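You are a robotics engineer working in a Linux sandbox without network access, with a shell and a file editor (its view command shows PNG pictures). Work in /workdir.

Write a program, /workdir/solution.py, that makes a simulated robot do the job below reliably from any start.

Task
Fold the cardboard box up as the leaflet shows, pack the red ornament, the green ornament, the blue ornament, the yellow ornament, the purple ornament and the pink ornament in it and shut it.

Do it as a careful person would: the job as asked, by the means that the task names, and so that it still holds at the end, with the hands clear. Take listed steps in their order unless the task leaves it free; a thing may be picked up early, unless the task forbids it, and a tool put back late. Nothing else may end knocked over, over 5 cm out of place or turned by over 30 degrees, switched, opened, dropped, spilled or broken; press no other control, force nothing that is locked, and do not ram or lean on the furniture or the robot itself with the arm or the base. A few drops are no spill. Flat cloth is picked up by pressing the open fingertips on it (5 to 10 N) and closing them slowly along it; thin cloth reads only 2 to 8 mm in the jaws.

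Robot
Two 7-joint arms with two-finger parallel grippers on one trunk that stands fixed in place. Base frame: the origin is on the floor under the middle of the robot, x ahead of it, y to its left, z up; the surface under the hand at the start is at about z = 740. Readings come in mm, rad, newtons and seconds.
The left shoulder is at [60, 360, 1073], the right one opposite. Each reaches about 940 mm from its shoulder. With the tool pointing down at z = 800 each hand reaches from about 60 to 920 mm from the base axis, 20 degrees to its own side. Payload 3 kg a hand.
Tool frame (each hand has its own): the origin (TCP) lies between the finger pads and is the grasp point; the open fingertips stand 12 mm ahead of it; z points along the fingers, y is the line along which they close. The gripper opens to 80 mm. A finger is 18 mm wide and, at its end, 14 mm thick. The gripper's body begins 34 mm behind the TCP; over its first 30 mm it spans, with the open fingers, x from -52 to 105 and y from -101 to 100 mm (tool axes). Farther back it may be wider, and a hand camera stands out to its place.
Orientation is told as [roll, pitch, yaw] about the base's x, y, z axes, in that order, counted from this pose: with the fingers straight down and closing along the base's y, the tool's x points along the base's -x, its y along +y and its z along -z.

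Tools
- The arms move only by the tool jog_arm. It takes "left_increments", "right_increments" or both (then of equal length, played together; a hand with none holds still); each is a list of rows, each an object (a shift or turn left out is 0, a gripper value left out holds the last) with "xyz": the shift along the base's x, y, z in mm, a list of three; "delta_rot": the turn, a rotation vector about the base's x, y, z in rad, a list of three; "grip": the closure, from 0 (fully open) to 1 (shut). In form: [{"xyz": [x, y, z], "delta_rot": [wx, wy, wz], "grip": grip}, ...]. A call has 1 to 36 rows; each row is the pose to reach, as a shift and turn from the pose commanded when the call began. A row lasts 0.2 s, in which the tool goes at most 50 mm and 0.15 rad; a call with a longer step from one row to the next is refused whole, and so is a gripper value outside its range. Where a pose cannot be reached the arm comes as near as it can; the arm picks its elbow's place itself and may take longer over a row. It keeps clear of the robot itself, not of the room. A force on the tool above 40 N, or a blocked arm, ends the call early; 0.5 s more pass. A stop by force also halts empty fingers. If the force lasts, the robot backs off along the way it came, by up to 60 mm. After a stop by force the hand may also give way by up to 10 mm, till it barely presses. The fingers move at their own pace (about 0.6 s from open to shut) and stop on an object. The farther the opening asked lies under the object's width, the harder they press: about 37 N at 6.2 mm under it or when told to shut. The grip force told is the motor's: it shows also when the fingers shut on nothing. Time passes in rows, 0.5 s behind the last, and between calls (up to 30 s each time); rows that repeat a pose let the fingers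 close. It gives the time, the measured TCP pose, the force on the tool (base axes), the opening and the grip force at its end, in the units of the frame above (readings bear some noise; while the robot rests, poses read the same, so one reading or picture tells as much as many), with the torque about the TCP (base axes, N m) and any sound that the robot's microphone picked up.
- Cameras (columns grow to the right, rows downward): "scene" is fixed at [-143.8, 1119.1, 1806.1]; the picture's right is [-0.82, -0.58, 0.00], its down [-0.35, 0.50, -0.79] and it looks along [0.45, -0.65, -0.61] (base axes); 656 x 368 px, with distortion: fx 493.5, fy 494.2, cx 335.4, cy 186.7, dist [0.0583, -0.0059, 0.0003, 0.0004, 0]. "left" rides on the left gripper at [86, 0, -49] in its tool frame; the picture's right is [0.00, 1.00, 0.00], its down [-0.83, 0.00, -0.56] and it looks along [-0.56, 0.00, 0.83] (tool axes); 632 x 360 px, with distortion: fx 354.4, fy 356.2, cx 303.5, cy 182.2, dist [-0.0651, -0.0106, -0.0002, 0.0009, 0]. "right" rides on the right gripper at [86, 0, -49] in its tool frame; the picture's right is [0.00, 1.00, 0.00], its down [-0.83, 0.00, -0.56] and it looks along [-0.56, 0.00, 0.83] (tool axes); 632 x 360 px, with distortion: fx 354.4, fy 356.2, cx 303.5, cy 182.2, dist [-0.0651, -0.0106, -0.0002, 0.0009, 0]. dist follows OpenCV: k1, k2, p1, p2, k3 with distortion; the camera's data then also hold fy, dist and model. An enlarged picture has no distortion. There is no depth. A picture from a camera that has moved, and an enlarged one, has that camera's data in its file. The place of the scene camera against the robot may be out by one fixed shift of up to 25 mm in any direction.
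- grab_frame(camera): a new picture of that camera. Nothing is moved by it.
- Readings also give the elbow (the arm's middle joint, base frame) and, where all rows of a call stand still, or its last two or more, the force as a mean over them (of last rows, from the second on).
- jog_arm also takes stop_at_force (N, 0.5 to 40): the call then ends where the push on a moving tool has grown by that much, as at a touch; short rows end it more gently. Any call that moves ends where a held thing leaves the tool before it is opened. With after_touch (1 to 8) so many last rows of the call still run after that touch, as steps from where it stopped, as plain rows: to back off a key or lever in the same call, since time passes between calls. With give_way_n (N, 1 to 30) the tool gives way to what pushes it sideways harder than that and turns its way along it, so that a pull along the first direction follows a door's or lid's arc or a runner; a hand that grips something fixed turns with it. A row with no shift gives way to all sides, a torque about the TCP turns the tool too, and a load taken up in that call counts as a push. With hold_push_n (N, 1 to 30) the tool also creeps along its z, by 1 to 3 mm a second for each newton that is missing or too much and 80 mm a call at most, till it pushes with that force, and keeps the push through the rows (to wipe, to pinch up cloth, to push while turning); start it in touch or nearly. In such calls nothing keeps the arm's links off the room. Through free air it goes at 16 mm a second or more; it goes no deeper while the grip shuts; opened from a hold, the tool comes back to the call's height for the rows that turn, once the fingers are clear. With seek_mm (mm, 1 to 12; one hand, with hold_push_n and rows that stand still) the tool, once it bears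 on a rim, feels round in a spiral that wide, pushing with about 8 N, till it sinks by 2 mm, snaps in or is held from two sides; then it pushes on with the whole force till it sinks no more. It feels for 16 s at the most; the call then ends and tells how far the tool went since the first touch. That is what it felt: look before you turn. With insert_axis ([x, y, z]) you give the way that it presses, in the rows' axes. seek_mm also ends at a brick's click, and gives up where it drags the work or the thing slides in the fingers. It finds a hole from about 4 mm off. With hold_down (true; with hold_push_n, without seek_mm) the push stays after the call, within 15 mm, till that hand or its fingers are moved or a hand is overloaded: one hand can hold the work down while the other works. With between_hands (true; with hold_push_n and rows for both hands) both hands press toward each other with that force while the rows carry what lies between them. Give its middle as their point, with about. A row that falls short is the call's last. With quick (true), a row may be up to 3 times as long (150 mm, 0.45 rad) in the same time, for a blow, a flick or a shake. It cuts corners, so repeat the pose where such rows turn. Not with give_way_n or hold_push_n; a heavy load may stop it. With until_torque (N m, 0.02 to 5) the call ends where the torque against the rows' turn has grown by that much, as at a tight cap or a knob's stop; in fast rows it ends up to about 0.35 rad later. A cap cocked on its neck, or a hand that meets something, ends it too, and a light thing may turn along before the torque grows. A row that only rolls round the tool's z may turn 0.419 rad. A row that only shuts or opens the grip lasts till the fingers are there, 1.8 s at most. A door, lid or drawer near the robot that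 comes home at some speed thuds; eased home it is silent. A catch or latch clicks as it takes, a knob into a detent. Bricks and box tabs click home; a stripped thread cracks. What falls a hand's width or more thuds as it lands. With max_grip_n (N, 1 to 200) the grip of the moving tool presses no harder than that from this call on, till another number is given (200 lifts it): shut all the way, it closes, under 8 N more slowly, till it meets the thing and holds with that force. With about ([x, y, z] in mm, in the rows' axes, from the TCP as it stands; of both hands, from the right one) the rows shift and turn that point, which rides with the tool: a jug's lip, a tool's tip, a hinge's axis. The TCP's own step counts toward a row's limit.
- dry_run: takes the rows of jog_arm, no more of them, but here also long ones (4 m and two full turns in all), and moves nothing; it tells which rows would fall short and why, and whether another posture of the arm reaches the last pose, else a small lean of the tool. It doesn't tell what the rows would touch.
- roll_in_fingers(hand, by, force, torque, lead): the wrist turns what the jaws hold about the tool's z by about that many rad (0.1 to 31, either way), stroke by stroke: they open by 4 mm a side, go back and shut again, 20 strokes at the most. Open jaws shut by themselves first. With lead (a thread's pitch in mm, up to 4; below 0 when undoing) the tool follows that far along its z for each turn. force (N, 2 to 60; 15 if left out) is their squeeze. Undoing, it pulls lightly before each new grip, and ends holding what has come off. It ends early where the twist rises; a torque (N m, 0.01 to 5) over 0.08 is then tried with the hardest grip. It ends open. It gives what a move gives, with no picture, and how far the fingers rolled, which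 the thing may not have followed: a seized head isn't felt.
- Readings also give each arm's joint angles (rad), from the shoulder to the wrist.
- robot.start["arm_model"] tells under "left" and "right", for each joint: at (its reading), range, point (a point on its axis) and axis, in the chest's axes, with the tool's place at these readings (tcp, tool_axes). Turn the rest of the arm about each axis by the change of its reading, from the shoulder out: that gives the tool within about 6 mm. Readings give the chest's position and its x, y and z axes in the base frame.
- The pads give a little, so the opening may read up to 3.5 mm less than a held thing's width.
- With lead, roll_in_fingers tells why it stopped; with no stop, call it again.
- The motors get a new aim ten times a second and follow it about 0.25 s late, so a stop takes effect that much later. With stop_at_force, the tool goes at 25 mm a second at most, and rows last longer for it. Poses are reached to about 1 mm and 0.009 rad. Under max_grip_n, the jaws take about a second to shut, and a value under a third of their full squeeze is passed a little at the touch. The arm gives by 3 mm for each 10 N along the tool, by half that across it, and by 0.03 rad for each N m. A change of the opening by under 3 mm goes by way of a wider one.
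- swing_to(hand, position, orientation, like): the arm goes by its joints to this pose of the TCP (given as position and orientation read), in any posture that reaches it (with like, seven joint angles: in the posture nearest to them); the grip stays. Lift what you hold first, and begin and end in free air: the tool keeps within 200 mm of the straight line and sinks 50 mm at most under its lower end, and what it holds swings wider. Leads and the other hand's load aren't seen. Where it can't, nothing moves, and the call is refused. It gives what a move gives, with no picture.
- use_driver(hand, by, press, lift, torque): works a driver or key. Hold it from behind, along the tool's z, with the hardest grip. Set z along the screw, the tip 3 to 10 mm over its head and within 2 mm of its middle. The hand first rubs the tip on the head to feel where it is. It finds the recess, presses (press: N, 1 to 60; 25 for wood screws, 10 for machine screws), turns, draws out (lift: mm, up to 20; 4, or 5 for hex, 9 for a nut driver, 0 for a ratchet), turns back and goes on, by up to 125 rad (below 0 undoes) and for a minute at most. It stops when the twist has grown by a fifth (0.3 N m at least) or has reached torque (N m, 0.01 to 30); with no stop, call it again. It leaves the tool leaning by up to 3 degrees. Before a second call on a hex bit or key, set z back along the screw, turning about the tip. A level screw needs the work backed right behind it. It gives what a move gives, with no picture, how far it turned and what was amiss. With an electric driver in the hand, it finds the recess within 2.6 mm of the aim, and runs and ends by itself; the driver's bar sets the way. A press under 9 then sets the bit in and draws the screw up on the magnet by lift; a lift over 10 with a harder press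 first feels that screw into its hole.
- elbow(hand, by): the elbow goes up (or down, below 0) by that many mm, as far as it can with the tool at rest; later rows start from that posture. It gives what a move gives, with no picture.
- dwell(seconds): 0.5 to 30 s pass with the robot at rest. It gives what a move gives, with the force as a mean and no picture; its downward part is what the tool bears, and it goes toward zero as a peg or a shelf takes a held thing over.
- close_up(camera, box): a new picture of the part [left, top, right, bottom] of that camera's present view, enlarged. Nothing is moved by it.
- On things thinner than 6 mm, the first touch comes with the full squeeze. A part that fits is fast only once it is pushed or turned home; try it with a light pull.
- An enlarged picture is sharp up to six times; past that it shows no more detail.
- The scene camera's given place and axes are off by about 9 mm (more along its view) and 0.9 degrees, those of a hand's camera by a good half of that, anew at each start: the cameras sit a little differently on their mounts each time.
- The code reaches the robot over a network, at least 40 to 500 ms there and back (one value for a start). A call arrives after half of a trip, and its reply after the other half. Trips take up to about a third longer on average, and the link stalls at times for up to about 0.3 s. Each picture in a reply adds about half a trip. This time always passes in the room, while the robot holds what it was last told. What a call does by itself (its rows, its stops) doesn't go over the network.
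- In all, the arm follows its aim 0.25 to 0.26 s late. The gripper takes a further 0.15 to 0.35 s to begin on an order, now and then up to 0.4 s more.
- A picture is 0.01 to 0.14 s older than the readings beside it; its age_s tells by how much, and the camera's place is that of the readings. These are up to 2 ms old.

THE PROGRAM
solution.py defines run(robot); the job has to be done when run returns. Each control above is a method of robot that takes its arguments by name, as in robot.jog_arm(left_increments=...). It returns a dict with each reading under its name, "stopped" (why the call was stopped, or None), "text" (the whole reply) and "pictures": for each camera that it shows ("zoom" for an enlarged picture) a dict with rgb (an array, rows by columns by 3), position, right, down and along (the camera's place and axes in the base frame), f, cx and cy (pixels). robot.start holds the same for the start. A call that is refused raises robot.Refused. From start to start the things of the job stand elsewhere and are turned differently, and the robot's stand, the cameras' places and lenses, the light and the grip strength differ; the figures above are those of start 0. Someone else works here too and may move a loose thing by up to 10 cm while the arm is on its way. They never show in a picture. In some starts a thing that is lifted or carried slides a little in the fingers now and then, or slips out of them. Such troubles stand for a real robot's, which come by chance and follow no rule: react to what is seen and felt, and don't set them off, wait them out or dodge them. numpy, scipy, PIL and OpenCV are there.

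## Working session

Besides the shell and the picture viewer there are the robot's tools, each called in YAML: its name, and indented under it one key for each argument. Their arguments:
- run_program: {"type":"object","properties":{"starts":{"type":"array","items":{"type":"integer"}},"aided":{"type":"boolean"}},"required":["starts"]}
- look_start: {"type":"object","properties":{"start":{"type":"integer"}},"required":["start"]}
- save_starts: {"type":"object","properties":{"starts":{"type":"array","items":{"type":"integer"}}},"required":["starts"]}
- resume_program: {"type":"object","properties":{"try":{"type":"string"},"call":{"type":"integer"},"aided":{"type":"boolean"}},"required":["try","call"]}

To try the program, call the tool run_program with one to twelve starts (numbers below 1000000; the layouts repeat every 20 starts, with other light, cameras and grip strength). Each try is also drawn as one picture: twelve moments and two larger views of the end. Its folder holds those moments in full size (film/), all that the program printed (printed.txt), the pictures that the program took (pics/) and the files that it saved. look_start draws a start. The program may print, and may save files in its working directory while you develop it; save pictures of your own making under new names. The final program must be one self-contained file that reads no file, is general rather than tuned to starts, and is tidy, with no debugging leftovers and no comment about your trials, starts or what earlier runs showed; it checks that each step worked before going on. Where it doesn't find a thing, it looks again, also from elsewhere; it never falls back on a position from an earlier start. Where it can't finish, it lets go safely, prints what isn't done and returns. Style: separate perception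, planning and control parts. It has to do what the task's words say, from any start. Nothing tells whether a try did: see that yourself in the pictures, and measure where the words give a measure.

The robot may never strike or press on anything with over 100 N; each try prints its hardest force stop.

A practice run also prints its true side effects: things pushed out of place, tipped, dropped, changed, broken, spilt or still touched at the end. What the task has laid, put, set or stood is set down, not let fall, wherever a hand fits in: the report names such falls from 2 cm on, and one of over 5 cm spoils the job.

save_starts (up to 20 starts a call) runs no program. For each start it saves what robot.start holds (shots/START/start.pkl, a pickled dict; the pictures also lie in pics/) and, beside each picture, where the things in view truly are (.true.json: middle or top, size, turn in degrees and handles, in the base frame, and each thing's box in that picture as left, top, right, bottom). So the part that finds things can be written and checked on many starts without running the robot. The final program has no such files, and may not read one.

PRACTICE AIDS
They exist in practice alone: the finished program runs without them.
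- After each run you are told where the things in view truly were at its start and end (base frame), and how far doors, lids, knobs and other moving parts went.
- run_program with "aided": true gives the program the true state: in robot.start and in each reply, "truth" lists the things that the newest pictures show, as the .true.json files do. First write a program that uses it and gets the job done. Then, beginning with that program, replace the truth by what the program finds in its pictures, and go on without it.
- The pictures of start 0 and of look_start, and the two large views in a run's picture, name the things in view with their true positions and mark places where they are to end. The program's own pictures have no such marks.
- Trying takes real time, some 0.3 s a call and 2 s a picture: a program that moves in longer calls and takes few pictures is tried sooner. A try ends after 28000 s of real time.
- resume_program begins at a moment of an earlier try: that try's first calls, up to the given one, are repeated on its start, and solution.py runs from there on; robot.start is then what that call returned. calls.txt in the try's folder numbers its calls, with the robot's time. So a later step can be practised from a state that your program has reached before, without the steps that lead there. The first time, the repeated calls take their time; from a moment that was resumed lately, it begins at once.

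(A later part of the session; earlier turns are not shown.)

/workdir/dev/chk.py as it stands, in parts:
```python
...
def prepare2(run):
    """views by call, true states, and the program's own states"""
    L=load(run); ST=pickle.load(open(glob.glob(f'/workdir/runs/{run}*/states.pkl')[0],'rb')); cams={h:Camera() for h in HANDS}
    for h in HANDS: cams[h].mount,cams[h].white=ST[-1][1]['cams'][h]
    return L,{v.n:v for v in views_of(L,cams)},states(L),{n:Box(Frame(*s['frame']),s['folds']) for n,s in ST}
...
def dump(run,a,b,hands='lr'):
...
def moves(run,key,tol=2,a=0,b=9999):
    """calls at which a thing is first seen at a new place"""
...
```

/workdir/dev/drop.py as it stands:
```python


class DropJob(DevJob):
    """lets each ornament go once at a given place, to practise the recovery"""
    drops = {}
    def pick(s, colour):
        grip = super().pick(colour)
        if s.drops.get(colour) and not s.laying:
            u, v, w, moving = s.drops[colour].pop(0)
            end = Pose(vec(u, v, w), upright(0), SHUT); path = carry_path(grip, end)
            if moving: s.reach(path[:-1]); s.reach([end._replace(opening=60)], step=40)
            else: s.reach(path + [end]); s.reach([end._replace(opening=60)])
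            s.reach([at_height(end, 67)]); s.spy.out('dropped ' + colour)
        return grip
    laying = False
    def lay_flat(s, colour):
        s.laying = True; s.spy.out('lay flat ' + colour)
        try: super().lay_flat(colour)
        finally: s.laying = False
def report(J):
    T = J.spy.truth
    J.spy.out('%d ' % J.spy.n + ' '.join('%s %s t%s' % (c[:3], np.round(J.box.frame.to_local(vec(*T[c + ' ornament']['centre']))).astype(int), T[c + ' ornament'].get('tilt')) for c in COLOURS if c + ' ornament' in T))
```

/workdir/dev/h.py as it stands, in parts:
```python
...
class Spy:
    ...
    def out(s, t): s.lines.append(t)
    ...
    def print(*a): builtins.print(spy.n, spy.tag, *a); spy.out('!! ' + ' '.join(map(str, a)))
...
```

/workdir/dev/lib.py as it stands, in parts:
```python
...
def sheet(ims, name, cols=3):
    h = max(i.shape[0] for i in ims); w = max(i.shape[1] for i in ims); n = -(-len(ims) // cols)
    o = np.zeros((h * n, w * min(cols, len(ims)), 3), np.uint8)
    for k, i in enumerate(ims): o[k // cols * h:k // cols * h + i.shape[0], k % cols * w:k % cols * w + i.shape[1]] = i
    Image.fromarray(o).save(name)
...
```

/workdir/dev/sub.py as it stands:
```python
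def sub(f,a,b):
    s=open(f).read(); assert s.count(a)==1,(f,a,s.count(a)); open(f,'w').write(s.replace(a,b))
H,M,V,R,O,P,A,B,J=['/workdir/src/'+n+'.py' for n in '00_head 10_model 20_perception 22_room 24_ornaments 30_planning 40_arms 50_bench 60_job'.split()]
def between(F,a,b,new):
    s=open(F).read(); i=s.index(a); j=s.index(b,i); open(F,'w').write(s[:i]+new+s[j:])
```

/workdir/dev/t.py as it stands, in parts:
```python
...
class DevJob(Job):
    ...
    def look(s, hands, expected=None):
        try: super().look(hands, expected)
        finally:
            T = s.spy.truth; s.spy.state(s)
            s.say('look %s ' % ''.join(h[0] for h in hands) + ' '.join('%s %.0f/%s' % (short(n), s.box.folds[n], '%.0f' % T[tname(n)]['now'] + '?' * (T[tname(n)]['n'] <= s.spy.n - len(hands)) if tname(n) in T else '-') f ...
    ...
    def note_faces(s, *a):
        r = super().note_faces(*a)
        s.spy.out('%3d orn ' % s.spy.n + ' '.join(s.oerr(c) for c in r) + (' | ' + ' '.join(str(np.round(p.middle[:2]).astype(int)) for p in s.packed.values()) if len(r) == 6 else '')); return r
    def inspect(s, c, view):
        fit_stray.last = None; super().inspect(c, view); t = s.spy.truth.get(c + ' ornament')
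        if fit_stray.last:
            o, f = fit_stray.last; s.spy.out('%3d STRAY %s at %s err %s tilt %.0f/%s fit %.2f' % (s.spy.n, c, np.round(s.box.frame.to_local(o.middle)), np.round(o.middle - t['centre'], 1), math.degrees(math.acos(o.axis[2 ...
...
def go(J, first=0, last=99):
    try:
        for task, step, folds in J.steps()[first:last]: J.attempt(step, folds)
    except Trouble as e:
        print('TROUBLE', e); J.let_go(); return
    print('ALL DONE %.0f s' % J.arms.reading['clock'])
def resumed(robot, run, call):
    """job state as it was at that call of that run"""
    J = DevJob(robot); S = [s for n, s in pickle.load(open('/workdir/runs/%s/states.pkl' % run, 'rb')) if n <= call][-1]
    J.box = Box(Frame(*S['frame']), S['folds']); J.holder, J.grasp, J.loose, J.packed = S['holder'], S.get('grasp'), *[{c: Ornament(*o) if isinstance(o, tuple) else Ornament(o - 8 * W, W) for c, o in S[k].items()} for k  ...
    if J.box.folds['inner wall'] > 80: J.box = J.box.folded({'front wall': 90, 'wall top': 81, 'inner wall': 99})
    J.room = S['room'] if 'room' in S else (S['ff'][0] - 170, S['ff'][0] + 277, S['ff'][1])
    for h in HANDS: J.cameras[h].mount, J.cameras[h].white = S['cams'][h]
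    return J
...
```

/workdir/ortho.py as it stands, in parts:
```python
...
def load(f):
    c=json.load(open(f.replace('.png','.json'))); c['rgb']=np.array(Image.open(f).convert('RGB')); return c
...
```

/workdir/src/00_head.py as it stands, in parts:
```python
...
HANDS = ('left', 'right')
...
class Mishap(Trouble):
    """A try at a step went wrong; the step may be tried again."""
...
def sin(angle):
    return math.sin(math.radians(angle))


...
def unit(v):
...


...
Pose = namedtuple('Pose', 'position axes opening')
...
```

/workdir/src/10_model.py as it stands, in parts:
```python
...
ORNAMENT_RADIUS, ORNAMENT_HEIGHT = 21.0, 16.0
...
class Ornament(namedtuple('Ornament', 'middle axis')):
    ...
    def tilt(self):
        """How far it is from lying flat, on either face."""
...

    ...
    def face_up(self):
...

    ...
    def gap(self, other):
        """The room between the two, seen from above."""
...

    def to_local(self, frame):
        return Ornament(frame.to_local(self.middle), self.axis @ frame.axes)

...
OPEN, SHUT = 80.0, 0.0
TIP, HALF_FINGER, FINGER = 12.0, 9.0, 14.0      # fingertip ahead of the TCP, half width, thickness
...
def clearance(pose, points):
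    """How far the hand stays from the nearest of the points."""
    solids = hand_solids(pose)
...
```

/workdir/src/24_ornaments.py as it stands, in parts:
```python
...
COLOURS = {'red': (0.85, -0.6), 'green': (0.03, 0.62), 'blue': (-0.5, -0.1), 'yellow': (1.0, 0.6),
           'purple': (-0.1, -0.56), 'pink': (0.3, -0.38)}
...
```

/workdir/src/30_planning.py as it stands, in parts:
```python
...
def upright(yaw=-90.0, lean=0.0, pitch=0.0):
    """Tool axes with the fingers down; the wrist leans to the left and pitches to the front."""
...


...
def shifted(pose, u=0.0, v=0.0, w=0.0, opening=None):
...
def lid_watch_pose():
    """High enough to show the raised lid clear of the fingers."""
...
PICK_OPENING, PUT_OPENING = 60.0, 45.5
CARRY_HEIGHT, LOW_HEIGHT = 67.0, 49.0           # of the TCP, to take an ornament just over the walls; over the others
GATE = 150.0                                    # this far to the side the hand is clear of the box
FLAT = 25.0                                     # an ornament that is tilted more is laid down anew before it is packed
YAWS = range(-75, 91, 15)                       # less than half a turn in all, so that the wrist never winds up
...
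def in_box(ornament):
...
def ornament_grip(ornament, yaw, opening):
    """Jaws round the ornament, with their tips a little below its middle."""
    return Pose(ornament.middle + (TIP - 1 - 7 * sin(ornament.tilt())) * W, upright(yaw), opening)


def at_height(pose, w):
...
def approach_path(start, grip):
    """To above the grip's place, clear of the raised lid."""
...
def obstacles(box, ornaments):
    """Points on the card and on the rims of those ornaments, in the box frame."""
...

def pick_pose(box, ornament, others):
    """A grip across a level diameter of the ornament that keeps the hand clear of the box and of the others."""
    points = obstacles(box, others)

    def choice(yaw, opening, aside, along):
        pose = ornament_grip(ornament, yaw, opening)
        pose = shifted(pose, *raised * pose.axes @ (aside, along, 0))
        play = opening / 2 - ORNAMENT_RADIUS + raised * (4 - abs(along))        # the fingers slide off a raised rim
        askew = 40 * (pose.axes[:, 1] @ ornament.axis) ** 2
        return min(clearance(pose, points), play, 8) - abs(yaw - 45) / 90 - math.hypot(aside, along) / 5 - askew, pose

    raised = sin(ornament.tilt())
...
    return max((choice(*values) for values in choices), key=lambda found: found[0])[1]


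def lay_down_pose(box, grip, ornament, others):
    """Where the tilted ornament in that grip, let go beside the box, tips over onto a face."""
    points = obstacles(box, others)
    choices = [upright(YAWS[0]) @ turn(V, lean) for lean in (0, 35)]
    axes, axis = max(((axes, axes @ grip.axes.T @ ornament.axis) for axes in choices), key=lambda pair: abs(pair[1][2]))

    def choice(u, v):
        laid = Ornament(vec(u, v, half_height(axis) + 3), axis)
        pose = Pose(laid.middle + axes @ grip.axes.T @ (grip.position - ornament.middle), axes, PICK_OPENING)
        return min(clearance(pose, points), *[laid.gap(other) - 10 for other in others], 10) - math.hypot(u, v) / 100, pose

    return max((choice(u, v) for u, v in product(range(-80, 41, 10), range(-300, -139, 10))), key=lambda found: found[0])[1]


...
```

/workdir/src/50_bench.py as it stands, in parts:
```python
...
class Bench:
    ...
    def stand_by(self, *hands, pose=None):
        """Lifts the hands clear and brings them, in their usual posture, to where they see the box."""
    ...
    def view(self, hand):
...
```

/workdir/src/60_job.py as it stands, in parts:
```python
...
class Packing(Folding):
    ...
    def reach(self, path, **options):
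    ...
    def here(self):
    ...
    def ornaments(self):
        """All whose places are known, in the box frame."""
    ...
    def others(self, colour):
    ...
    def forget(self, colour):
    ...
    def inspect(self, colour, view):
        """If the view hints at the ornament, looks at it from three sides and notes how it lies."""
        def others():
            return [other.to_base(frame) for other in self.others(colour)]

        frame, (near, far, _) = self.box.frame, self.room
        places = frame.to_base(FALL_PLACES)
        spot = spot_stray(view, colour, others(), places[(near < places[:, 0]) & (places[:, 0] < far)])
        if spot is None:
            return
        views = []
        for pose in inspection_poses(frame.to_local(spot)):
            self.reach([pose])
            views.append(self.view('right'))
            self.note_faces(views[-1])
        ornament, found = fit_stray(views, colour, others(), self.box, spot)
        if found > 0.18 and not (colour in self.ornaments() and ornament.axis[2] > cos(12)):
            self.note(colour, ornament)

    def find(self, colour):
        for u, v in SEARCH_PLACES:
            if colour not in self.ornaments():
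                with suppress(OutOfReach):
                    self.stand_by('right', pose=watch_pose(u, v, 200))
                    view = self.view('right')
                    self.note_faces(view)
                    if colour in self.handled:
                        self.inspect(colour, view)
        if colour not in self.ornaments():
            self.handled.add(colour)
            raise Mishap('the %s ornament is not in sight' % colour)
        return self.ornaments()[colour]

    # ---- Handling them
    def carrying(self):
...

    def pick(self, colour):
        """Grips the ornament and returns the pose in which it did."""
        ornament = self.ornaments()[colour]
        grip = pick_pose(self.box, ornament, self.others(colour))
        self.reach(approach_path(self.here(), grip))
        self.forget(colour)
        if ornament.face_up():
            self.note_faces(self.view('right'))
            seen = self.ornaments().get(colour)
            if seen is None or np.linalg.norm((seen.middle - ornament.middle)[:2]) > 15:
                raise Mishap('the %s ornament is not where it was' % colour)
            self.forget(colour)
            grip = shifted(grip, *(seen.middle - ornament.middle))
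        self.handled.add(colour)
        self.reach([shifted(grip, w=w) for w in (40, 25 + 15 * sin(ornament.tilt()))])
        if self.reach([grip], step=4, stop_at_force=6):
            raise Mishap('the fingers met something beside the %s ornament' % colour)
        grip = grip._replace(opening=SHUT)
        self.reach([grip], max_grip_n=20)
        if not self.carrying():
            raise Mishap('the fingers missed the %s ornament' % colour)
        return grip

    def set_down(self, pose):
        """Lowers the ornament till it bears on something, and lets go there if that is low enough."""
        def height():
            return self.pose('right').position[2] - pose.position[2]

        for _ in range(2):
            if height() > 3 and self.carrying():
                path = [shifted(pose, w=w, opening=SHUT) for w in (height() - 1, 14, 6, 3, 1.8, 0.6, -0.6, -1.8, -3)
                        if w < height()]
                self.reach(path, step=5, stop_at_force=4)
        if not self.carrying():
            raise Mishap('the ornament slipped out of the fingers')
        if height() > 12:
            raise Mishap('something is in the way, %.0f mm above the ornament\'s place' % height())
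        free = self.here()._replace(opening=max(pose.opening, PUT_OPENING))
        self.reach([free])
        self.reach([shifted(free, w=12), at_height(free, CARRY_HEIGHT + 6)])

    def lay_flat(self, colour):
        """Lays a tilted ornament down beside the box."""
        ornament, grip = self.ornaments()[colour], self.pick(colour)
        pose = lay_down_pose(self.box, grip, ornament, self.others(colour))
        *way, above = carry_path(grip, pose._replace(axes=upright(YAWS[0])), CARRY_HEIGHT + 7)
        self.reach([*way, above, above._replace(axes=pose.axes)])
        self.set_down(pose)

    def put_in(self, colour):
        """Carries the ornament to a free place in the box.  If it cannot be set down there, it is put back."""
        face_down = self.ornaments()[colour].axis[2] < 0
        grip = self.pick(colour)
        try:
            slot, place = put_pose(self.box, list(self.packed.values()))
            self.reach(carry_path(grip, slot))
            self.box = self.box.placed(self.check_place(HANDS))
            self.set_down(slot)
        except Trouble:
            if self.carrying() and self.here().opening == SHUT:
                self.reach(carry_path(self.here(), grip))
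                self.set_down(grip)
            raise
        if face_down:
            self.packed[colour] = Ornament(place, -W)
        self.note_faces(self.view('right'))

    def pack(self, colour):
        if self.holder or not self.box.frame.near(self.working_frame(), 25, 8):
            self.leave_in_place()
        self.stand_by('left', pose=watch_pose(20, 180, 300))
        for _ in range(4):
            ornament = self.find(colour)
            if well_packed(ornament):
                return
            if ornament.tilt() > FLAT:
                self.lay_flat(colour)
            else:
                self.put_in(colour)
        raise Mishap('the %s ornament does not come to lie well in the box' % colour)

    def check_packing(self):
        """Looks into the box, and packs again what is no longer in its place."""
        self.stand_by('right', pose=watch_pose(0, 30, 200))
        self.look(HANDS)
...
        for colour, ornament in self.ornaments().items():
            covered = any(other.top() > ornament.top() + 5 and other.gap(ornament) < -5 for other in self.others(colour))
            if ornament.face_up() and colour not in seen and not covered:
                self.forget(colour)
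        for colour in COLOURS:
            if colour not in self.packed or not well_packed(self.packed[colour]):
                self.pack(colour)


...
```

resume_program:
  try: "077_start22"
  call: 263
  aided: true

```text
start 22: the program ran to its end; ended at 790 s after 145 calls; force stops 0; side effects: red ornament was let fall 3 cm into its place; picture: runs/089_start22/film.png
truly, at the start (base frame, mm): cardboard box middle [386.0, 134.0, 741.0], turned -72.0 degrees; red ornament middle [334.0, -52.0, 754.0], turned -90.0 degrees; cardboard box inside top [388.0, 135.0, 743.0], turned -72.0 degrees; green ornament middle [334.0, -128.0, 754.0], turned -73.0 degrees; blue ornament middle [410.0, -52.0, 754.0], turned -56.0 degrees; yellow ornament middle [410.0, -128.0, 754.0], turned -39.0 degrees; purple ornament middle [486.0, -52.0, 754.0], turned -22.0 degrees; pink ornament middle [486.0, -128.0, 754.0], turned -5.0 degrees; folded red t-shirt middle [613.0, -272.0, 770.0], turned -89.0 degrees; cardboard box lid flap middle [625.0, 211.0, 741.0], turned to 0.0 degrees (shut 90.0, open 0.0); box leaflet middle [776.0, 75.0, 873.0], turned -94.0 degrees; blue t-shirt middle [377.0, -310.0, 766.0]; folded red t-shirt middle [607.0, -268.0, 750.0], turned -91.0 degrees; cardboard box lid middle [550.0, 187.0, 741.0], turned to 0.0 degrees (shut 90.0, open 0.0); grey tray middle [368.0, -310.0, 760.0], turned 90.0 degrees; drying board middle [410.0, -90.0, 743.0], turned -90.0 degrees
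truly, at the end (base frame, mm): cardboard box middle [444.0, 146.0, 741.0], turned -85.0 degrees; green ornament middle [334.0, -128.0, 754.0], turned -73.0 degrees; blue ornament middle [410.0, -52.0, 754.0], turned -56.0 degrees; yellow ornament middle [410.0, -128.0, 754.0], turned -39.0 degrees; purple ornament middle [486.0, -52.0, 754.0], turned -22.0 degrees; pink ornament middle [486.0, -128.0, 754.0], turned -5.0 degrees; cardboard box right lid wing middle [455.0, 64.0, 776.0], turned to 88.2 degrees (shut 90.0, open 0.0); cardboard box left lid wing middle [441.0, 228.0, 776.0], turned to 87.7 degrees (shut 90.0, open 0.0); cardboard box right side middle [452.0, 60.0, 761.0], turned to 91.4 degrees (shut 90.0, open 0.0); cardboard box left side middle [437.0, 232.0, 761.0], turned to 90.7 degrees (shut 90.0, open 0.0); cardboard box lid middle [453.0, 146.0, 790.0], turned to 86.0 degrees (shut 90.0, open 0.0); cardboard box lid flap middle [388.0, 141.0, 784.0], turned to 89.4 degrees (shut 90.0, open 0.0); cardboard box wall top middle [379.0, 140.0, 781.0], turned to 81.6 degrees (shut 90.0, open 0.0); cardboard box back wall middle [515.0, 152.0, 761.0], turned to 85.8 degrees (shut 90.0, open 0.0); cardboard box inner wall middle [382.0, 140.0, 762.0], turned to 97.2 degrees (shut 90.0, open 0.0); cardboard box front wall middle [375.0, 140.0, 761.0], turned to 89.3 degrees (shut 90.0, open 0.0)
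truly, parts that move: cardboard box lid flap turns from 90 (shut) to 0 (open) degrees: 0 at the start, 0 to 94.6 on the way, 89.4 at the end; cardboard box lid turns from 90 (shut) to 0 (open) degrees: 0 at the start, 0 to 87.4 on the way, 86 at the end; cardboard box left lid wing turns from 90 (shut) to 0 (open) degrees: 51.2 at the start, 51.2 to 106.7 on the way, 87.7 at the end; cardboard box right lid wing turns from 90 (shut) to 0 (open) degrees: 51.6 at the start, 51.6 to 103.3 on the way, 88.2 at the end; cardboard box left back ear turns from 90 (shut) to 0 (open) degrees: 95.1 at the start, 94.9 to 95.1 on the way, 94.9 at the end; cardboard box right back ear turns from 90 (shut) to 0 (open) degrees: 96.3 at the start, 87.7 to 96.3 on the way, 94.5 at the end; cardboard box left side turns from 90 (shut) to 0 (open) degrees: 90.8 at the start, 90.7 to 90.8 on the way, 90.7 at the end; cardboard box right side turns from 90 (shut) to 0 (open) degrees: 91.5 at the start, 91.4 to 92 on the way, 91.4 at the end
16 pack red Try 1: the ornament slipped out of the fingers.
37 pack red Try 2: the fingers met something beside the red ornament.
58 pack red Try 3: the fingers met something beside the red ornament.
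79 pack red Try 4: the fingers met something beside the red ornament.
100 pack red Try 5: the fingers met something beside the red ornament.
100 pack red TROUBLE it went wrong 5 times
145 shut_lid ALL DONE 788 s
```

```bash
cd /workdir && grep -v "^ *[0-9]* orn\|check found\|look lr  found" runs/089_start22/dev.txt | cut -c1-200
```

```text
== pack red
dropped red
!! Try 1: the ornament slipped out of the fingers.
 34 STRAY red at [ 26. -52.  22.] err [ 1.4  2.1 -1.8] tilt 89/92 fit 0.24
lay flat red
!! Try 2: the fingers met something beside the red ornament.
 55 STRAY red at [ 26. -52.  22.] err [ 0.8  1.4 -2.2] tilt 87/92 fit 0.24
lay flat red
!! Try 3: the fingers met something beside the red ornament.
 76 STRAY red at [ 26. -52.  22.] err [ 1.3  1.6 -1.8] tilt 88/92 fit 0.20
lay flat red
!! Try 4: the fingers met something beside the red ornament.
 97 STRAY red at [ 25. -52.  22.] err [ 1.   1.6 -1.7] tilt 87/92 fit 0.24
lay flat red
!! Try 5: the fingers met something beside the red ornament.
!! TROUBLE it went wrong 5 times
105 red [ 35 -55  24] t92 gre [-109 -275   14] t0 blu [ -34 -198   14] t0 yel [ -33 -274   14] t0 pur [  42 -198   14] t0 pin [  43 -274   14] t0
== put_wings_in
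110  705s look lr bw 43/43? l 0/0 lw 53/51 rw 53/52 found 0.87 err [ 0.4 -0.2] -0.2
124  742s look lr bw 91/91 l 72/72 lw 89/88 rw 87/90 found 0.76 err [-1.   0.6] -0.3
== tuck_flap
135  768s look lr l 79/81 f 92/95 found 0.80 err [-1.  0.] -0.4
== shut_lid
145  788s look lr l 85/86 found 0.81 err [-0.  -0.1] -0.4
!! ALL DONE 788 s
```

```bash
cd /workdir && cat > /tmp/q.py <<'E'
exec(open('/workdir/dev/chk.py').read())
L=load('089'); dump('089',34,38,'r')
for n in (35,36,37): print(np.round(np.degrees(L[n][4]['right_orientation'])),L[n][4]['text'][:0])
print([t for t in L[34][4]['truth'] if 'red o' in t['name']])
L,Vs,S,ST=prepare2('089')
sheet([Vs[n].rgb.clip(0,255).astype(np.uint8) for n in (30,32,34)],cols=3,scale=0.6)
E
timeout 100 python /tmp/q.py
```

```text
35 jog r23  | r [ 28.2 -48.9  63.7] o59.7 F[-1 -2  1] rbe96 rs92 bw44 wt82 iw97 rlw52 fw89 
36 jog r3  | r [ 28.7 -49.5  56.4] o59.7 F[ 1 -1  0] rbe96 rs92 bw44 wt82 iw97 rlw52 fw89 
37 jog r11  | r [ 30.7 -48.7  36.8] o59.8 F[0 1 1] rbe93 rs92 bw44 iw97 wt82 fw89 rlw52 lbe95 stopped in row 7 (right hand): the force on the to
38 jog r2  | r [ 29.9 -49.4  37. ] o67.5 F[0 0 0] rbe89 rs92 bw44 iw97 wt82 fw89 rlw52 lbe95 
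[-0. -0. 90.] 
[-0. -0. 90.] 
[-0. -0. 90.] 
[{'name': 'red ornament', 'centre': [469.0, 92.0, 764.0], 'size': [42.0, 42.0, 16.0], 'yaw': 178.0, 'tilt': 92, 'foot_top_z': [734.0, 794.0]}]
```

View /workdir/m.png

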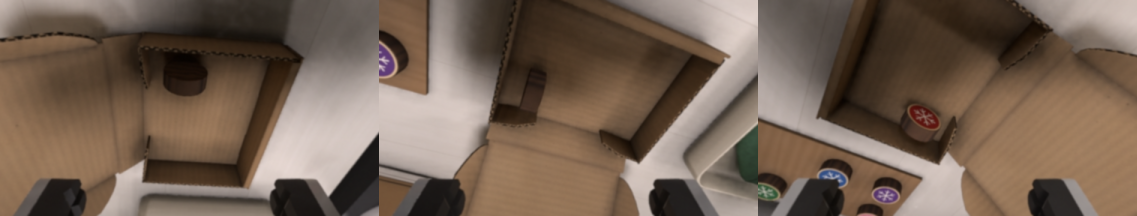

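```bash
cd /workdir && cat > /tmp/e.py <<'E'
exec(open('/workdir/dev/sub.py').read())
sub(P,"(TIP - 1 - 7 * sin(ornament.tilt()))","(TIP - 1 - 3 * sin(ornament.tilt()))")
sub(J,"CARRY_HEIGHT + 7)","CARRY_HEIGHT + 10)")
sub(P,"def lay_down_pose(",'''def drawing_move(ornament):
    """The shut fingertips on the ornament's top, and the shift that takes it away from the walls."""
    place = ornament.middle * (1, 1, 0)
    return Pose(place + (ornament.top() + TIP) * W, upright(45), SHUT), (-20 if in_box(ornament) else 20) * unit(place + 1e-6)


def lay_down_pose(''')
sub(J,"""        if self.reach([grip], step=4, stop_at_force=6):
""","""        if self.reach([grip], step=4, stop_at_force=6):
            if abs(ornament.middle[1]) < GATE:
                self.draw_free(ornament)
""")
sub(J,"    def set_down(self, pose):",'''    def draw_free(self, ornament):
        """Drags an ornament that lies too near a wall for the jaws."""
        top, way = drawing_move(ornament)
        self.reach([at_height(self.here(), CARRY_HEIGHT + 15), at_height(top, CARRY_HEIGHT + 15)], rest=4)
        self.reach([shifted(top, w=8)])
        if self.reach([shifted(top, w=-6)], step=2, stop_at_force=3):
            pressing = shifted(self.here(), w=-1.5)
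            self.reach([pressing, shifted(pressing, *way)], step=4)
        self.reach([at_height(self.here(), CARRY_HEIGHT + 15)])

    def set_down(self, pose):''')
E
python /tmp/e.py; cat > dev/d4.py <<'E'
def main(robot):
    J = resumed(robot, '077_start22', 263); J.__class__ = DropJob
    J.drops = {'red': [(25, -72, 67, 0)], 'green': [(-39, -62, 62, 0)], 'blue': [(-35, -80, 67, 0)], 'yellow': [(25, -260, 49, 0)], 'purple': [(20, -5, 67, 0)], 'pink': [(-10, 10, 67, 0)]}
    go(J, 15, 22); report(J)
E
./mk2 dev/t.py dev/drop.py dev/d4.py
```

```text
(no output)
```

resume_program:
  try: "077_start22"
  call: 263
  aided: true

```text
start 22: the program ran to its end; ended at 915 s after 213 calls; force stops 0; side effects: none; picture: runs/090_start22/film.png
truly, at the start (base frame, mm): cardboard box middle [386.0, 134.0, 741.0], turned -72.0 degrees; red ornament middle [334.0, -52.0, 754.0], turned -90.0 degrees; cardboard box inside top [388.0, 135.0, 743.0], turned -72.0 degrees; green ornament middle [334.0, -128.0, 754.0], turned -73.0 degrees; blue ornament middle [410.0, -52.0, 754.0], turned -56.0 degrees; yellow ornament middle [410.0, -128.0, 754.0], turned -39.0 degrees; purple ornament middle [486.0, -52.0, 754.0], turned -22.0 degrees; pink ornament middle [486.0, -128.0, 754.0], turned -5.0 degrees; folded red t-shirt middle [613.0, -272.0, 770.0], turned -89.0 degrees; cardboard box lid flap middle [625.0, 211.0, 741.0], turned to 0.0 degrees (shut 90.0, open 0.0); box leaflet middle [776.0, 75.0, 873.0], turned -94.0 degrees; blue t-shirt middle [377.0, -310.0, 766.0]; folded red t-shirt middle [607.0, -268.0, 750.0], turned -91.0 degrees; cardboard box lid middle [550.0, 187.0, 741.0], turned to 0.0 degrees (shut 90.0, open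 0.0); grey tray middle [368.0, -310.0, 760.0], turned 90.0 degrees; drying board middle [410.0, -90.0, 743.0], turned -90.0 degrees
truly, at the end (base frame, mm): cardboard box middle [444.0, 161.0, 741.0], turned -91.0 degrees; red ornament middle [444.0, 146.0, 751.0], turned 14.0 degrees; cardboard box inside top [446.0, 161.0, 743.0], turned -91.0 degrees; green ornament middle [406.0, 97.0, 751.0], turned -118.0 degrees; blue ornament middle [410.0, -52.0, 754.0], turned -56.0 degrees; yellow ornament middle [410.0, -128.0, 754.0], turned -39.0 degrees; cardboard box lid flap middle [635.0, 158.0, 869.0], turned to 54.5 degrees (shut 90.0, open 0.0); cardboard box right lid wing middle [582.0, 68.0, 821.0], turned to 51.5 degrees (shut 90.0, open 0.0); cardboard box left lid wing middle [585.0, 250.0, 821.0], turned to 51.1 degrees (shut 90.0, open 0.0); cardboard box lid middle [589.0, 159.0, 811.0], turned to 0.0 degrees (shut 90.0, open 0.0); cardboard box left back ear middle [509.0, 224.0, 761.0], turned to 94.9 degrees (shut 90.0, open 0.0); cardboard box right back ear middle [506.0, 96.0, 760.0], turned to 96.3 degrees (shut 90.0, open 0.0); cardboard box right side middle [443.0, 75.0, 761.0], turned to 91.4 degrees (shut 90.0, open 0.0); cardboard box left side middle [445.0, 247.0, 761.0], turned to 90.8 degrees (shut 90.0, open 0.0); cardboard box wall top middle [378.0, 162.0, 781.0], turned to 81.6 degrees (shut 90.0, open 0.0); cardboard box back wall middle [528.0, 160.0, 755.0], turned to 42.4 degrees (shut 90.0, open 0.0)
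truly, parts that move: cardboard box lid flap turns from 90 (shut) to 0 (open) degrees: 0 at the start, 0 to 54.6 on the way, 54.5 at the end; cardboard box lid turns from 90 (shut) to 0 (open) degrees: 0 at the start, 0 to 0.5 on the way, 0 at the end; cardboard box left lid wing turns from 90 (shut) to 0 (open) degrees: 51.2 at the start, 51.1 to 51.2 on the way, 51.1 at the end; cardboard box right lid wing turns from 90 (shut) to 0 (open) degrees: 51.6 at the start, 51.5 to 51.6 on the way, 51.5 at the end; cardboard box left back ear turns from 90 (shut) to 0 (open) degrees: 95.1 at the start, 94.9 to 95.1 on the way, 94.9 at the end; cardboard box right back ear turns from 90 (shut) to 0 (open) degrees: 96.3 at the start, 96.3 to 96.3 on the way, 96.3 at the end; cardboard box left side turns from 90 (shut) to 0 (open) degrees: 90.8 at the start, 90.8 to 90.8 on the way, 90.8 at the end; cardboard box right side turns from 90 (shut) to 0 (open) degrees: 91.5 at the start, 91.4 to 91.5 on the way, 91.4 at the end
16 pack red Try 1: the ornament slipped out of the fingers.
76 pack green Try 1: the ornament slipped out of the fingers.
109 pack green Try 2: the box is not where it was.
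142 pack green Try 3: the box is not where it was.
175 pack green Try 4: the box is not where it was.
208 pack green Try 5: the box is not where it was.
208 pack green TROUBLE it went wrong 5 times
```

```bash
cd /workdir && grep -v "^ *[0-9]* orn\|check found\|look lr  found" runs/090_start22/dev.txt | cut -c1-200
```

```text
== pack red
dropped red
!! Try 1: the ornament slipped out of the fingers.
 34 STRAY red at [ 24. -66.  25.] err [1.  0.5 0. ] tilt 60/58 fit 0.37
lay flat red
 51 STRAY red at [ -16. -124.    9.] err [-0.2  1.7  0.7] tilt 1/0 fit 0.43
== pack green
dropped green
!! Try 1: the ornament slipped out of the fingers.
 97 STRAY green at [-37. -62.  10.] err [-0.7  0.9 -0.7] tilt 2/0 fit 0.42
!! Try 2: the box is not where it was.
130 STRAY green at [-38. -64.  10.] err [-0.3  0.3 -0.6] tilt 6/0 fit 0.42
!! Try 3: the box is not where it was.
163 STRAY green at [-37. -64.   9.] err [ 0.8  1.1 -1.6] tilt 4/0 fit 0.41
!! Try 4: the box is not where it was.
196 STRAY green at [-37. -64.  11.] err [-0.9  0.8 -0. ] tilt 6/0 fit 0.43
!! Try 5: the box is not where it was.
!! TROUBLE it went wrong 5 times
213 red [  1 -11  11] t0 gre [-36 -61  11] t0 blu [ -31 -210   14] t0 yel [ -30 -286   14] t0 pur [  45 -209   14] t0 pin [  46 -285   14] t0
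```

```bash
cd /workdir && cat > /tmp/q.py <<'E'
exec(open('/workdir/dev/chk.py').read())
L=load('090'); dump('090',97,116,'r')
for n in (98,101): print(np.round(np.degrees(L[n][4]['right_orientation'])))
moves('090','green ornament',2,90,120); moves('090','cardboard box',1.5,90,120)
E
timeout 100 python /tmp/q.py | cut -c1-150
```

```text
98 jog r12  | r [-38.8 -58.9  60.8] o59.8 F[0 1 0] rs92 wt82 iw97 fw89 rbe96 bw44 ls91 lbe95 
100 jog r3  | r [-38.  -61.1  35.5] o59.8 F[-1  0  1] rs92 wt82 iw97 fw89 rbe96 bw44 ls91 lbe95 
101 jog r8  | r [-36.5 -61.2  10.3] o59.8 F[0 0 0] rs92 iw97 fw89 wt82 rbe96 bw44 ls91 lbe95 
102 jog r2  | r [-36.1 -65.9  10.4] o43.2 F[0 0 0] rs92 iw97 fw89 wt82 rbe96 bw43 ls91 lbe95 
103 jog r8  | r [-36.7 -65.8  55.3] o43.1 F[ 1  0 -1] rs92 iw97 fw89 wt82 rbe96 bw43 ls91 lbe95 
106 jog r7  | r [-37.2 -65.1  53.5] o43.5 F[0 1 0] rs92 iw97 fw89 wt82 rbe96 bw43 ls91 lbe95 rlw52 
107 jog r16  | r [-37.3 -65.7  10.3] o43.5 F[0 0 0] rs92 iw97 fw89 wt82 rbe96 bw43 ls91 lbe95 rlw52 stopped in row 15 (right hand): the force on the t
108 jog r2  | r [-38.1 -65.8  10.4] o45.1 F[1 0 0] rs92 iw97 fw89 wt82 rbe96 bw43 ls91 lbe95 rlw52 
109 jog r3  | r [-39.5 -64.3  62.5] o45.1 F[0 0 0] rs92 wt82 iw97 fw89 rbe96 bw43 ls91 lbe95 rlw52 
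110 jog r2  | r [-39.7 -64.3  62.4] o53.3 F[0 0 0] rs92 wt82 iw97 fw89 rbe96 bw43 ls91 lbe95 rlw52 
111 jog r1  | r [-37.4 -64.6 100.2] o53.3 F[ 0  0 -1] rs92 wt82 iw97 fw89 rbe96 bw43 rlw52 ls91 lbe95 
112 jog l13r13  | r [ 54.4 -90.2 288.1] o80.1 F[-1  1  0] lf54 rlw52 llw51 lbe95 rbe96 rs92 ls91 wt82 bw43 
113 swi   | r [ 54.4 -90.2 287.5] o80.1 F[ 0 -1  0] lf54 rlw52 llw51 lbe95 rbe96 rs92 ls91 wt82 bw43 
114 swi   | r [ 54.4 -90.3 288.6] o80.1 F[0 0 0] lf54 rlw52 llw51 lbe95 rbe96 ls91 rs92 wt82 bw43 
[-0.  0. -1.]
[-0.  0. -1.]
green ornament None->90 pack green [407.  83. 751.] tilt 0
green ornament 102->103 pack green [484. 165. 796.] tilt 0
green ornament 105->106 pack green [406.  86. 794.] tilt 0
green ornament 106->107 pack green [406.  86. 751.] tilt 0
cardboard box None->90 pack green [444. 145. 741.] tilt 0
cardboard box 101->102 pack green [445. 149. 741.] tilt 0
cardboard box 102->103 pack green [484. 239. 786.] tilt 0
cardboard box 105->106 pack green [444. 150. 784.] tilt 1
cardboard box 106->107 pack green [444. 150. 741.] tilt 0
```

```bash
cd /workdir && cat > /tmp/e.py <<'E'
exec(open('/workdir/dev/sub.py').read())
between(P,'def pick_pose(','def drawing_move','''def pick_pose(box, ornament, others):
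    """A grip across a level diameter of the ornament, clear of the box and of the others; None if there is none."""
    points = obstacles(box, others)

    def choice(yaw, opening, aside, along):
        centred = ornament_grip(ornament, yaw, 2 * ORNAMENT_RADIUS)
        pose = shifted(centred, *raised * centred.axes @ (aside, along, 0), opening)
        play = opening / 2 - ORNAMENT_RADIUS + raised * (4 - abs(along))        # the fingers slide off a raised rim
        askew = 40 * (pose.axes[:, 1] @ ornament.axis) ** 2
        room = min(clearance(pose, points), clearance(centred, points) + 1, play, 8) - askew
        return room - abs(yaw - 45) / 90 - math.hypot(aside, along) / 5, pose

    raised = sin(ornament.tilt())
    choices = product(YAWS, (PICK_OPENING, 52, 47), *[(0, -3, 3) if raised else (0,)] * 2)
    merit, pose = max((choice(*values) for values in choices), key=lambda found: found[0])
    return pose if merit > -1 else None


''')
between(J,'    def pick(self, colour):','    def set_down','''    def pick(self, colour, grip):
        """Grips the ornament about so, and returns the pose in which it did."""
        ornament = self.ornaments()[colour]
        self.reach(approach_path(self.here(), grip))
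        self.forget(colour)
        if ornament.face_up():
            self.note_faces(self.view('right'))
            seen = self.ornaments().get(colour)
            if seen is None or np.linalg.norm((seen.middle - ornament.middle)[:2]) > 15:
                raise Mishap('the %s ornament is not where it was' % colour)
            self.forget(colour)
            grip = shifted(grip, *(seen.middle - ornament.middle))
        self.handled.add(colour)
        by_the_box = abs(ornament.middle[1]) < GATE
        if not by_the_box:
            self.reach([shifted(grip, w=w) for w in (40, 30)])
        if self.reach([grip], step=4, stop_at_force=6):
            if by_the_box:
                self.draw_free(ornament)
            raise Mishap('the fingers met something beside the %s ornament' % colour)
        grip = grip._replace(opening=SHUT)
        self.reach([grip], max_grip_n=20)
        if not self.carrying():
            raise Mishap('the fingers missed the %s ornament' % colour)
        return grip

    def draw_free(self, ornament):
        """Drags an ornament that lies too near a wall for the jaws."""
        top, way = drawing_move(ornament)
        self.reach([at_height(self.here(), CARRY_HEIGHT + 20), at_height(top, CARRY_HEIGHT + 20)], rest=4)
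        if self.reach([shifted(top, w=10), shifted(top, w=-6)], step=3, stop_at_force=3):
            pressing = shifted(self.here(), w=-1.5)
            self.reach([pressing, shifted(pressing, *way)], step=4)
        self.reach([at_height(self.here(), CARRY_HEIGHT + 20)])

''')
sub(J,"def lay_flat(self, colour):","def lay_flat(self, colour, grip):")
sub(J,"self.ornaments()[colour], self.pick(colour)","self.ornaments()[colour], self.pick(colour, grip)")
sub(J,"def put_in(self, colour):","def put_in(self, colour, grip):")
sub(J,"        grip = self.pick(colour)\n","        grip = self.pick(colour, grip)\n")
sub(J,"""            if ornament.tilt() > FLAT:
                self.lay_flat(colour)
            else:
                self.put_in(colour)
""","""            grip = pick_pose(self.box, ornament, self.others(colour))
            if grip is None:
                self.forget(colour)
                self.handled.add(colour)
                self.reach(approach_path(self.here(), drawing_move(ornament)[0]))
                self.draw_free(ornament)
                self.stand_by('right', pose=lid_watch_pose())
                self.look(HANDS)
            elif ornament.tilt() > FLAT:
                self.lay_flat(colour, grip)
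            else:
                self.put_in(colour, grip)
""")
sub(J,"        for _ in range(4):\n            ornament = self.find","        for _ in range(5):\n            ornament = self.find")
s=open('/workdir/dev/drop.py').read().replace("def pick(s, colour):","def pick(s, colour, g):").replace("pick(colour)","pick(colour, g)").replace("lay_flat(s, colour)","lay_flat(s, colour, g)").replace("lay_flat(colour)","lay_flat(colour, g)").replace("    laying = False\n    def","    laying = False\n    def draw_free(s, o): s.spy.out('draw free'); super().draw_free(o)\n    def")
open('/workdir/dev/drop.py','w').write(s)
E
python /tmp/e.py; ./mk2 dev/t.py dev/drop.py dev/d4.py
```

```text
(no output)
```

resume_program:
  try: "077_start22"
  call: 263
  aided: true

```text
start 22: the program ran to its end; ended at 1010 s after 265 calls; force stops 0; side effects: red ornament was let fall 3 cm into its place; green ornament was let fall 4 cm into its place; purple ornament was let fall 2 cm into its place; picture: runs/091_start22/film.png
truly, at the start (base frame, mm): cardboard box middle [386.0, 134.0, 741.0], turned -72.0 degrees; red ornament middle [334.0, -52.0, 754.0], turned -90.0 degrees; cardboard box inside top [388.0, 135.0, 743.0], turned -72.0 degrees; green ornament middle [334.0, -128.0, 754.0], turned -73.0 degrees; blue ornament middle [410.0, -52.0, 754.0], turned -56.0 degrees; yellow ornament middle [410.0, -128.0, 754.0], turned -39.0 degrees; purple ornament middle [486.0, -52.0, 754.0], turned -22.0 degrees; pink ornament middle [486.0, -128.0, 754.0], turned -5.0 degrees; folded red t-shirt middle [613.0, -272.0, 770.0], turned -89.0 degrees; cardboard box lid flap middle [625.0, 211.0, 741.0], turned to 0.0 degrees (shut 90.0, open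 0.0); box leaflet middle [776.0, 75.0, 873.0], turned -94.0 degrees; blue t-shirt middle [377.0, -310.0, 766.0]; folded red t-shirt middle [607.0, -268.0, 750.0], turned -91.0 degrees; cardboard box lid middle [550.0, 187.0, 741.0], turned to 0.0 degrees (shut 90.0, open 0.0); grey tray middle [368.0, -310.0, 760.0], turned 90.0 degrees; drying board middle [410.0, -90.0, 743.0], turned -90.0 degrees
truly, at the end (base frame, mm): cardboard box middle [438.0, 139.0, 741.0], turned -88.0 degrees; red ornament middle [463.0, 79.0, 751.0], turned 151.0 degrees; cardboard box inside top [440.0, 140.0, 743.0], turned -88.0 degrees; green ornament middle [411.0, 87.0, 751.0], turned -130.0 degrees; blue ornament middle [486.0, 163.0, 751.0], turned 154.0 degrees; yellow ornament middle [411.0, 142.0, 751.0], turned -39.0 degrees; purple ornament middle [455.0, 129.0, 751.0], turned -67.0 degrees; pink ornament middle [427.0, 142.0, 767.0], turned -50.0 degrees; cardboard box wall top middle [372.0, 138.0, 781.0], turned to 81.6 degrees (shut 90.0, open 0.0); cardboard box inner wall middle [376.0, 138.0, 762.0], turned to 97.2 degrees (shut 90.0, open 0.0); cardboard box front wall middle [369.0, 137.0, 761.0], turned to 89.3 degrees (shut 90.0, open 0.0); cardboard box right side middle [441.0, 52.0, 761.0], turned to 88.3 degrees (shut 90.0, open 0.0); cardboard box left side middle [436.0, 226.0, 761.0], turned to 90.8 degrees (shut 90.0, open 0.0); cardboard box right back ear middle [504.0, 76.0, 761.0], turned to 96.3 degrees (shut 90.0, open 0.0); cardboard box left back ear middle [501.0, 205.0, 760.0], turned to 93.7 degrees (shut 90.0, open 0.0); cardboard box back wall middle [523.0, 142.0, 754.0], turned to 39.4 degrees (shut 90.0, open 0.0)
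truly, parts that move: cardboard box lid flap turns from 90 (shut) to 0 (open) degrees: 0 at the start, 0 to 54.6 on the way, 54.4 at the end; cardboard box lid turns from 90 (shut) to 0 (open) degrees: 0 at the start, -1.5 to 0.5 on the way, -1.5 at the end; cardboard box left lid wing turns from 90 (shut) to 0 (open) degrees: 51.2 at the start, 51 to 51.2 on the way, 51 at the end; cardboard box right lid wing turns from 90 (shut) to 0 (open) degrees: 51.6 at the start, 51.6 to 51.6 on the way, 51.6 at the end; cardboard box left back ear turns from 90 (shut) to 0 (open) degrees: 95.1 at the start, 93.7 to 95.1 on the way, 93.7 at the end; cardboard box right back ear turns from 90 (shut) to 0 (open) degrees: 96.3 at the start, 96.3 to 96.3 on the way, 96.3 at the end; cardboard box left side turns from 90 (shut) to 0 (open) degrees: 90.8 at the start, 90.8 to 90.8 on the way, 90.8 at the end; cardboard box right side turns from 90 (shut) to 0 (open) degrees: 91.5 at the start, 88.3 to 91.5 on the way, 88.3 at the end
16 pack red Try 1: the ornament slipped out of the fingers.
65 pack green Try 1: the ornament slipped out of the fingers.
117 pack blue Try 1: the box is not where it was.
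148 pack yellow Try 1: the ornament slipped out of the fingers.
191 pack purple Try 1: the ornament slipped out of the fingers.
222 pack pink Try 1: the ornament slipped out of the fingers.
265 check_packing ALL DONE 1009 s
```

```bash
cd /workdir && grep -v "^ *[0-9]* orn\|check found\|look lr  found" runs/091_start22/dev.txt | cut -c1-200
```

```text
== pack red
dropped red
!! Try 1: the ornament slipped out of the fingers.
 34 STRAY red at [ 27. -53.  21.] err [ 0.9  1.5 -2.6] tilt 87/92 fit 0.22
draw free
 52 STRAY red at [ 22. -27.  13.] err [2.  2.5 2. ] tilt 165/180 fit 0.64
== pack green
dropped green
!! Try 1: the ornament slipped out of the fingers.
 86 STRAY green at [-37. -62.  11.] err [-0.3  0.7 -0.2] tilt 4/0 fit 0.43
draw free
104 STRAY green at [-29. -48.  11.] err [-0.2  0.9 -0.5] tilt 2/0 fit 0.43
== pack blue
dropped blue
!! Try 1: the box is not where it was.
135 STRAY blue at [49. 25. 15.] err [0.6 2.5 3.9] tilt 159/180 fit 0.67
== pack yellow
dropped yellow
!! Try 1: the ornament slipped out of the fingers.
166 STRAY yellow at [  25. -258.   30.] err [ 0.2  1.  -0.1] tilt 2/0 fit 0.47
== pack purple
dropped purple
!! Try 1: the ornament slipped out of the fingers.
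209 STRAY purple at [17. -9. 11.] err [ 0.3  1.3 -0.2] tilt 1/0 fit 0.37
== pack pink
dropped pink
!! Try 1: the ornament slipped out of the fingers.
240 STRAY pink at [-10.   4.  27.] err [1.2 0.6 0. ] tilt 5/0 fit 0.50
== check_packing
draw free
265 STRAY green at [-30. -51.  10.] err [-0.7  0.1 -1.1] tilt 2/0 fit 0.43
!! ALL DONE 1009 s
265 red [ 23 -61  11] t180 gre [-29 -52  11] t0 blu [48 22 11] t180 yel [-27   3  11] t0 pur [ 16 -11  11] t0 pin [-11   3  27] t0
```

```bash
cd /workdir && cat > /tmp/e.py <<'E'
exec(open('/workdir/dev/sub.py').read())
sub(J,"found > 0.18 and","found > 0.1 and")
between(J,"        seen = self.note_faces(self.view('right'))\n        for colour, ornament","        for colour in COLOURS:\n            if colour not in self.packed","""        view = self.view('right')
        seen = self.note_faces(view)
        for colour, ornament in self.ornaments().items():
            if colour not in seen and not any(other.covers(ornament) for other in self.others(colour)):
                if ornament.face_up():
                    self.forget(colour)
                else:
                    self.inspect(colour, view)
""")
sub(M,"    def to_local(self, frame):","""    def covers(self, other):
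        return self.top() > other.top() + 5 and self.gap(other) < -5

    def to_local(self, frame):""")
sub(J,"self.reach([shifted(free, w=12), at_height(free, CARRY_HEIGHT + 6)])","self.reach([shifted(free, w=12), at_height(free, CARRY_HEIGHT + 6)])")
E
python /tmp/e.py
cat dev/d3.py; ./mk2 dev/t.py dev/d3.py; cp -r src src_bak_1715
```

```text
def main(robot):
    go(DevJob(robot))
```

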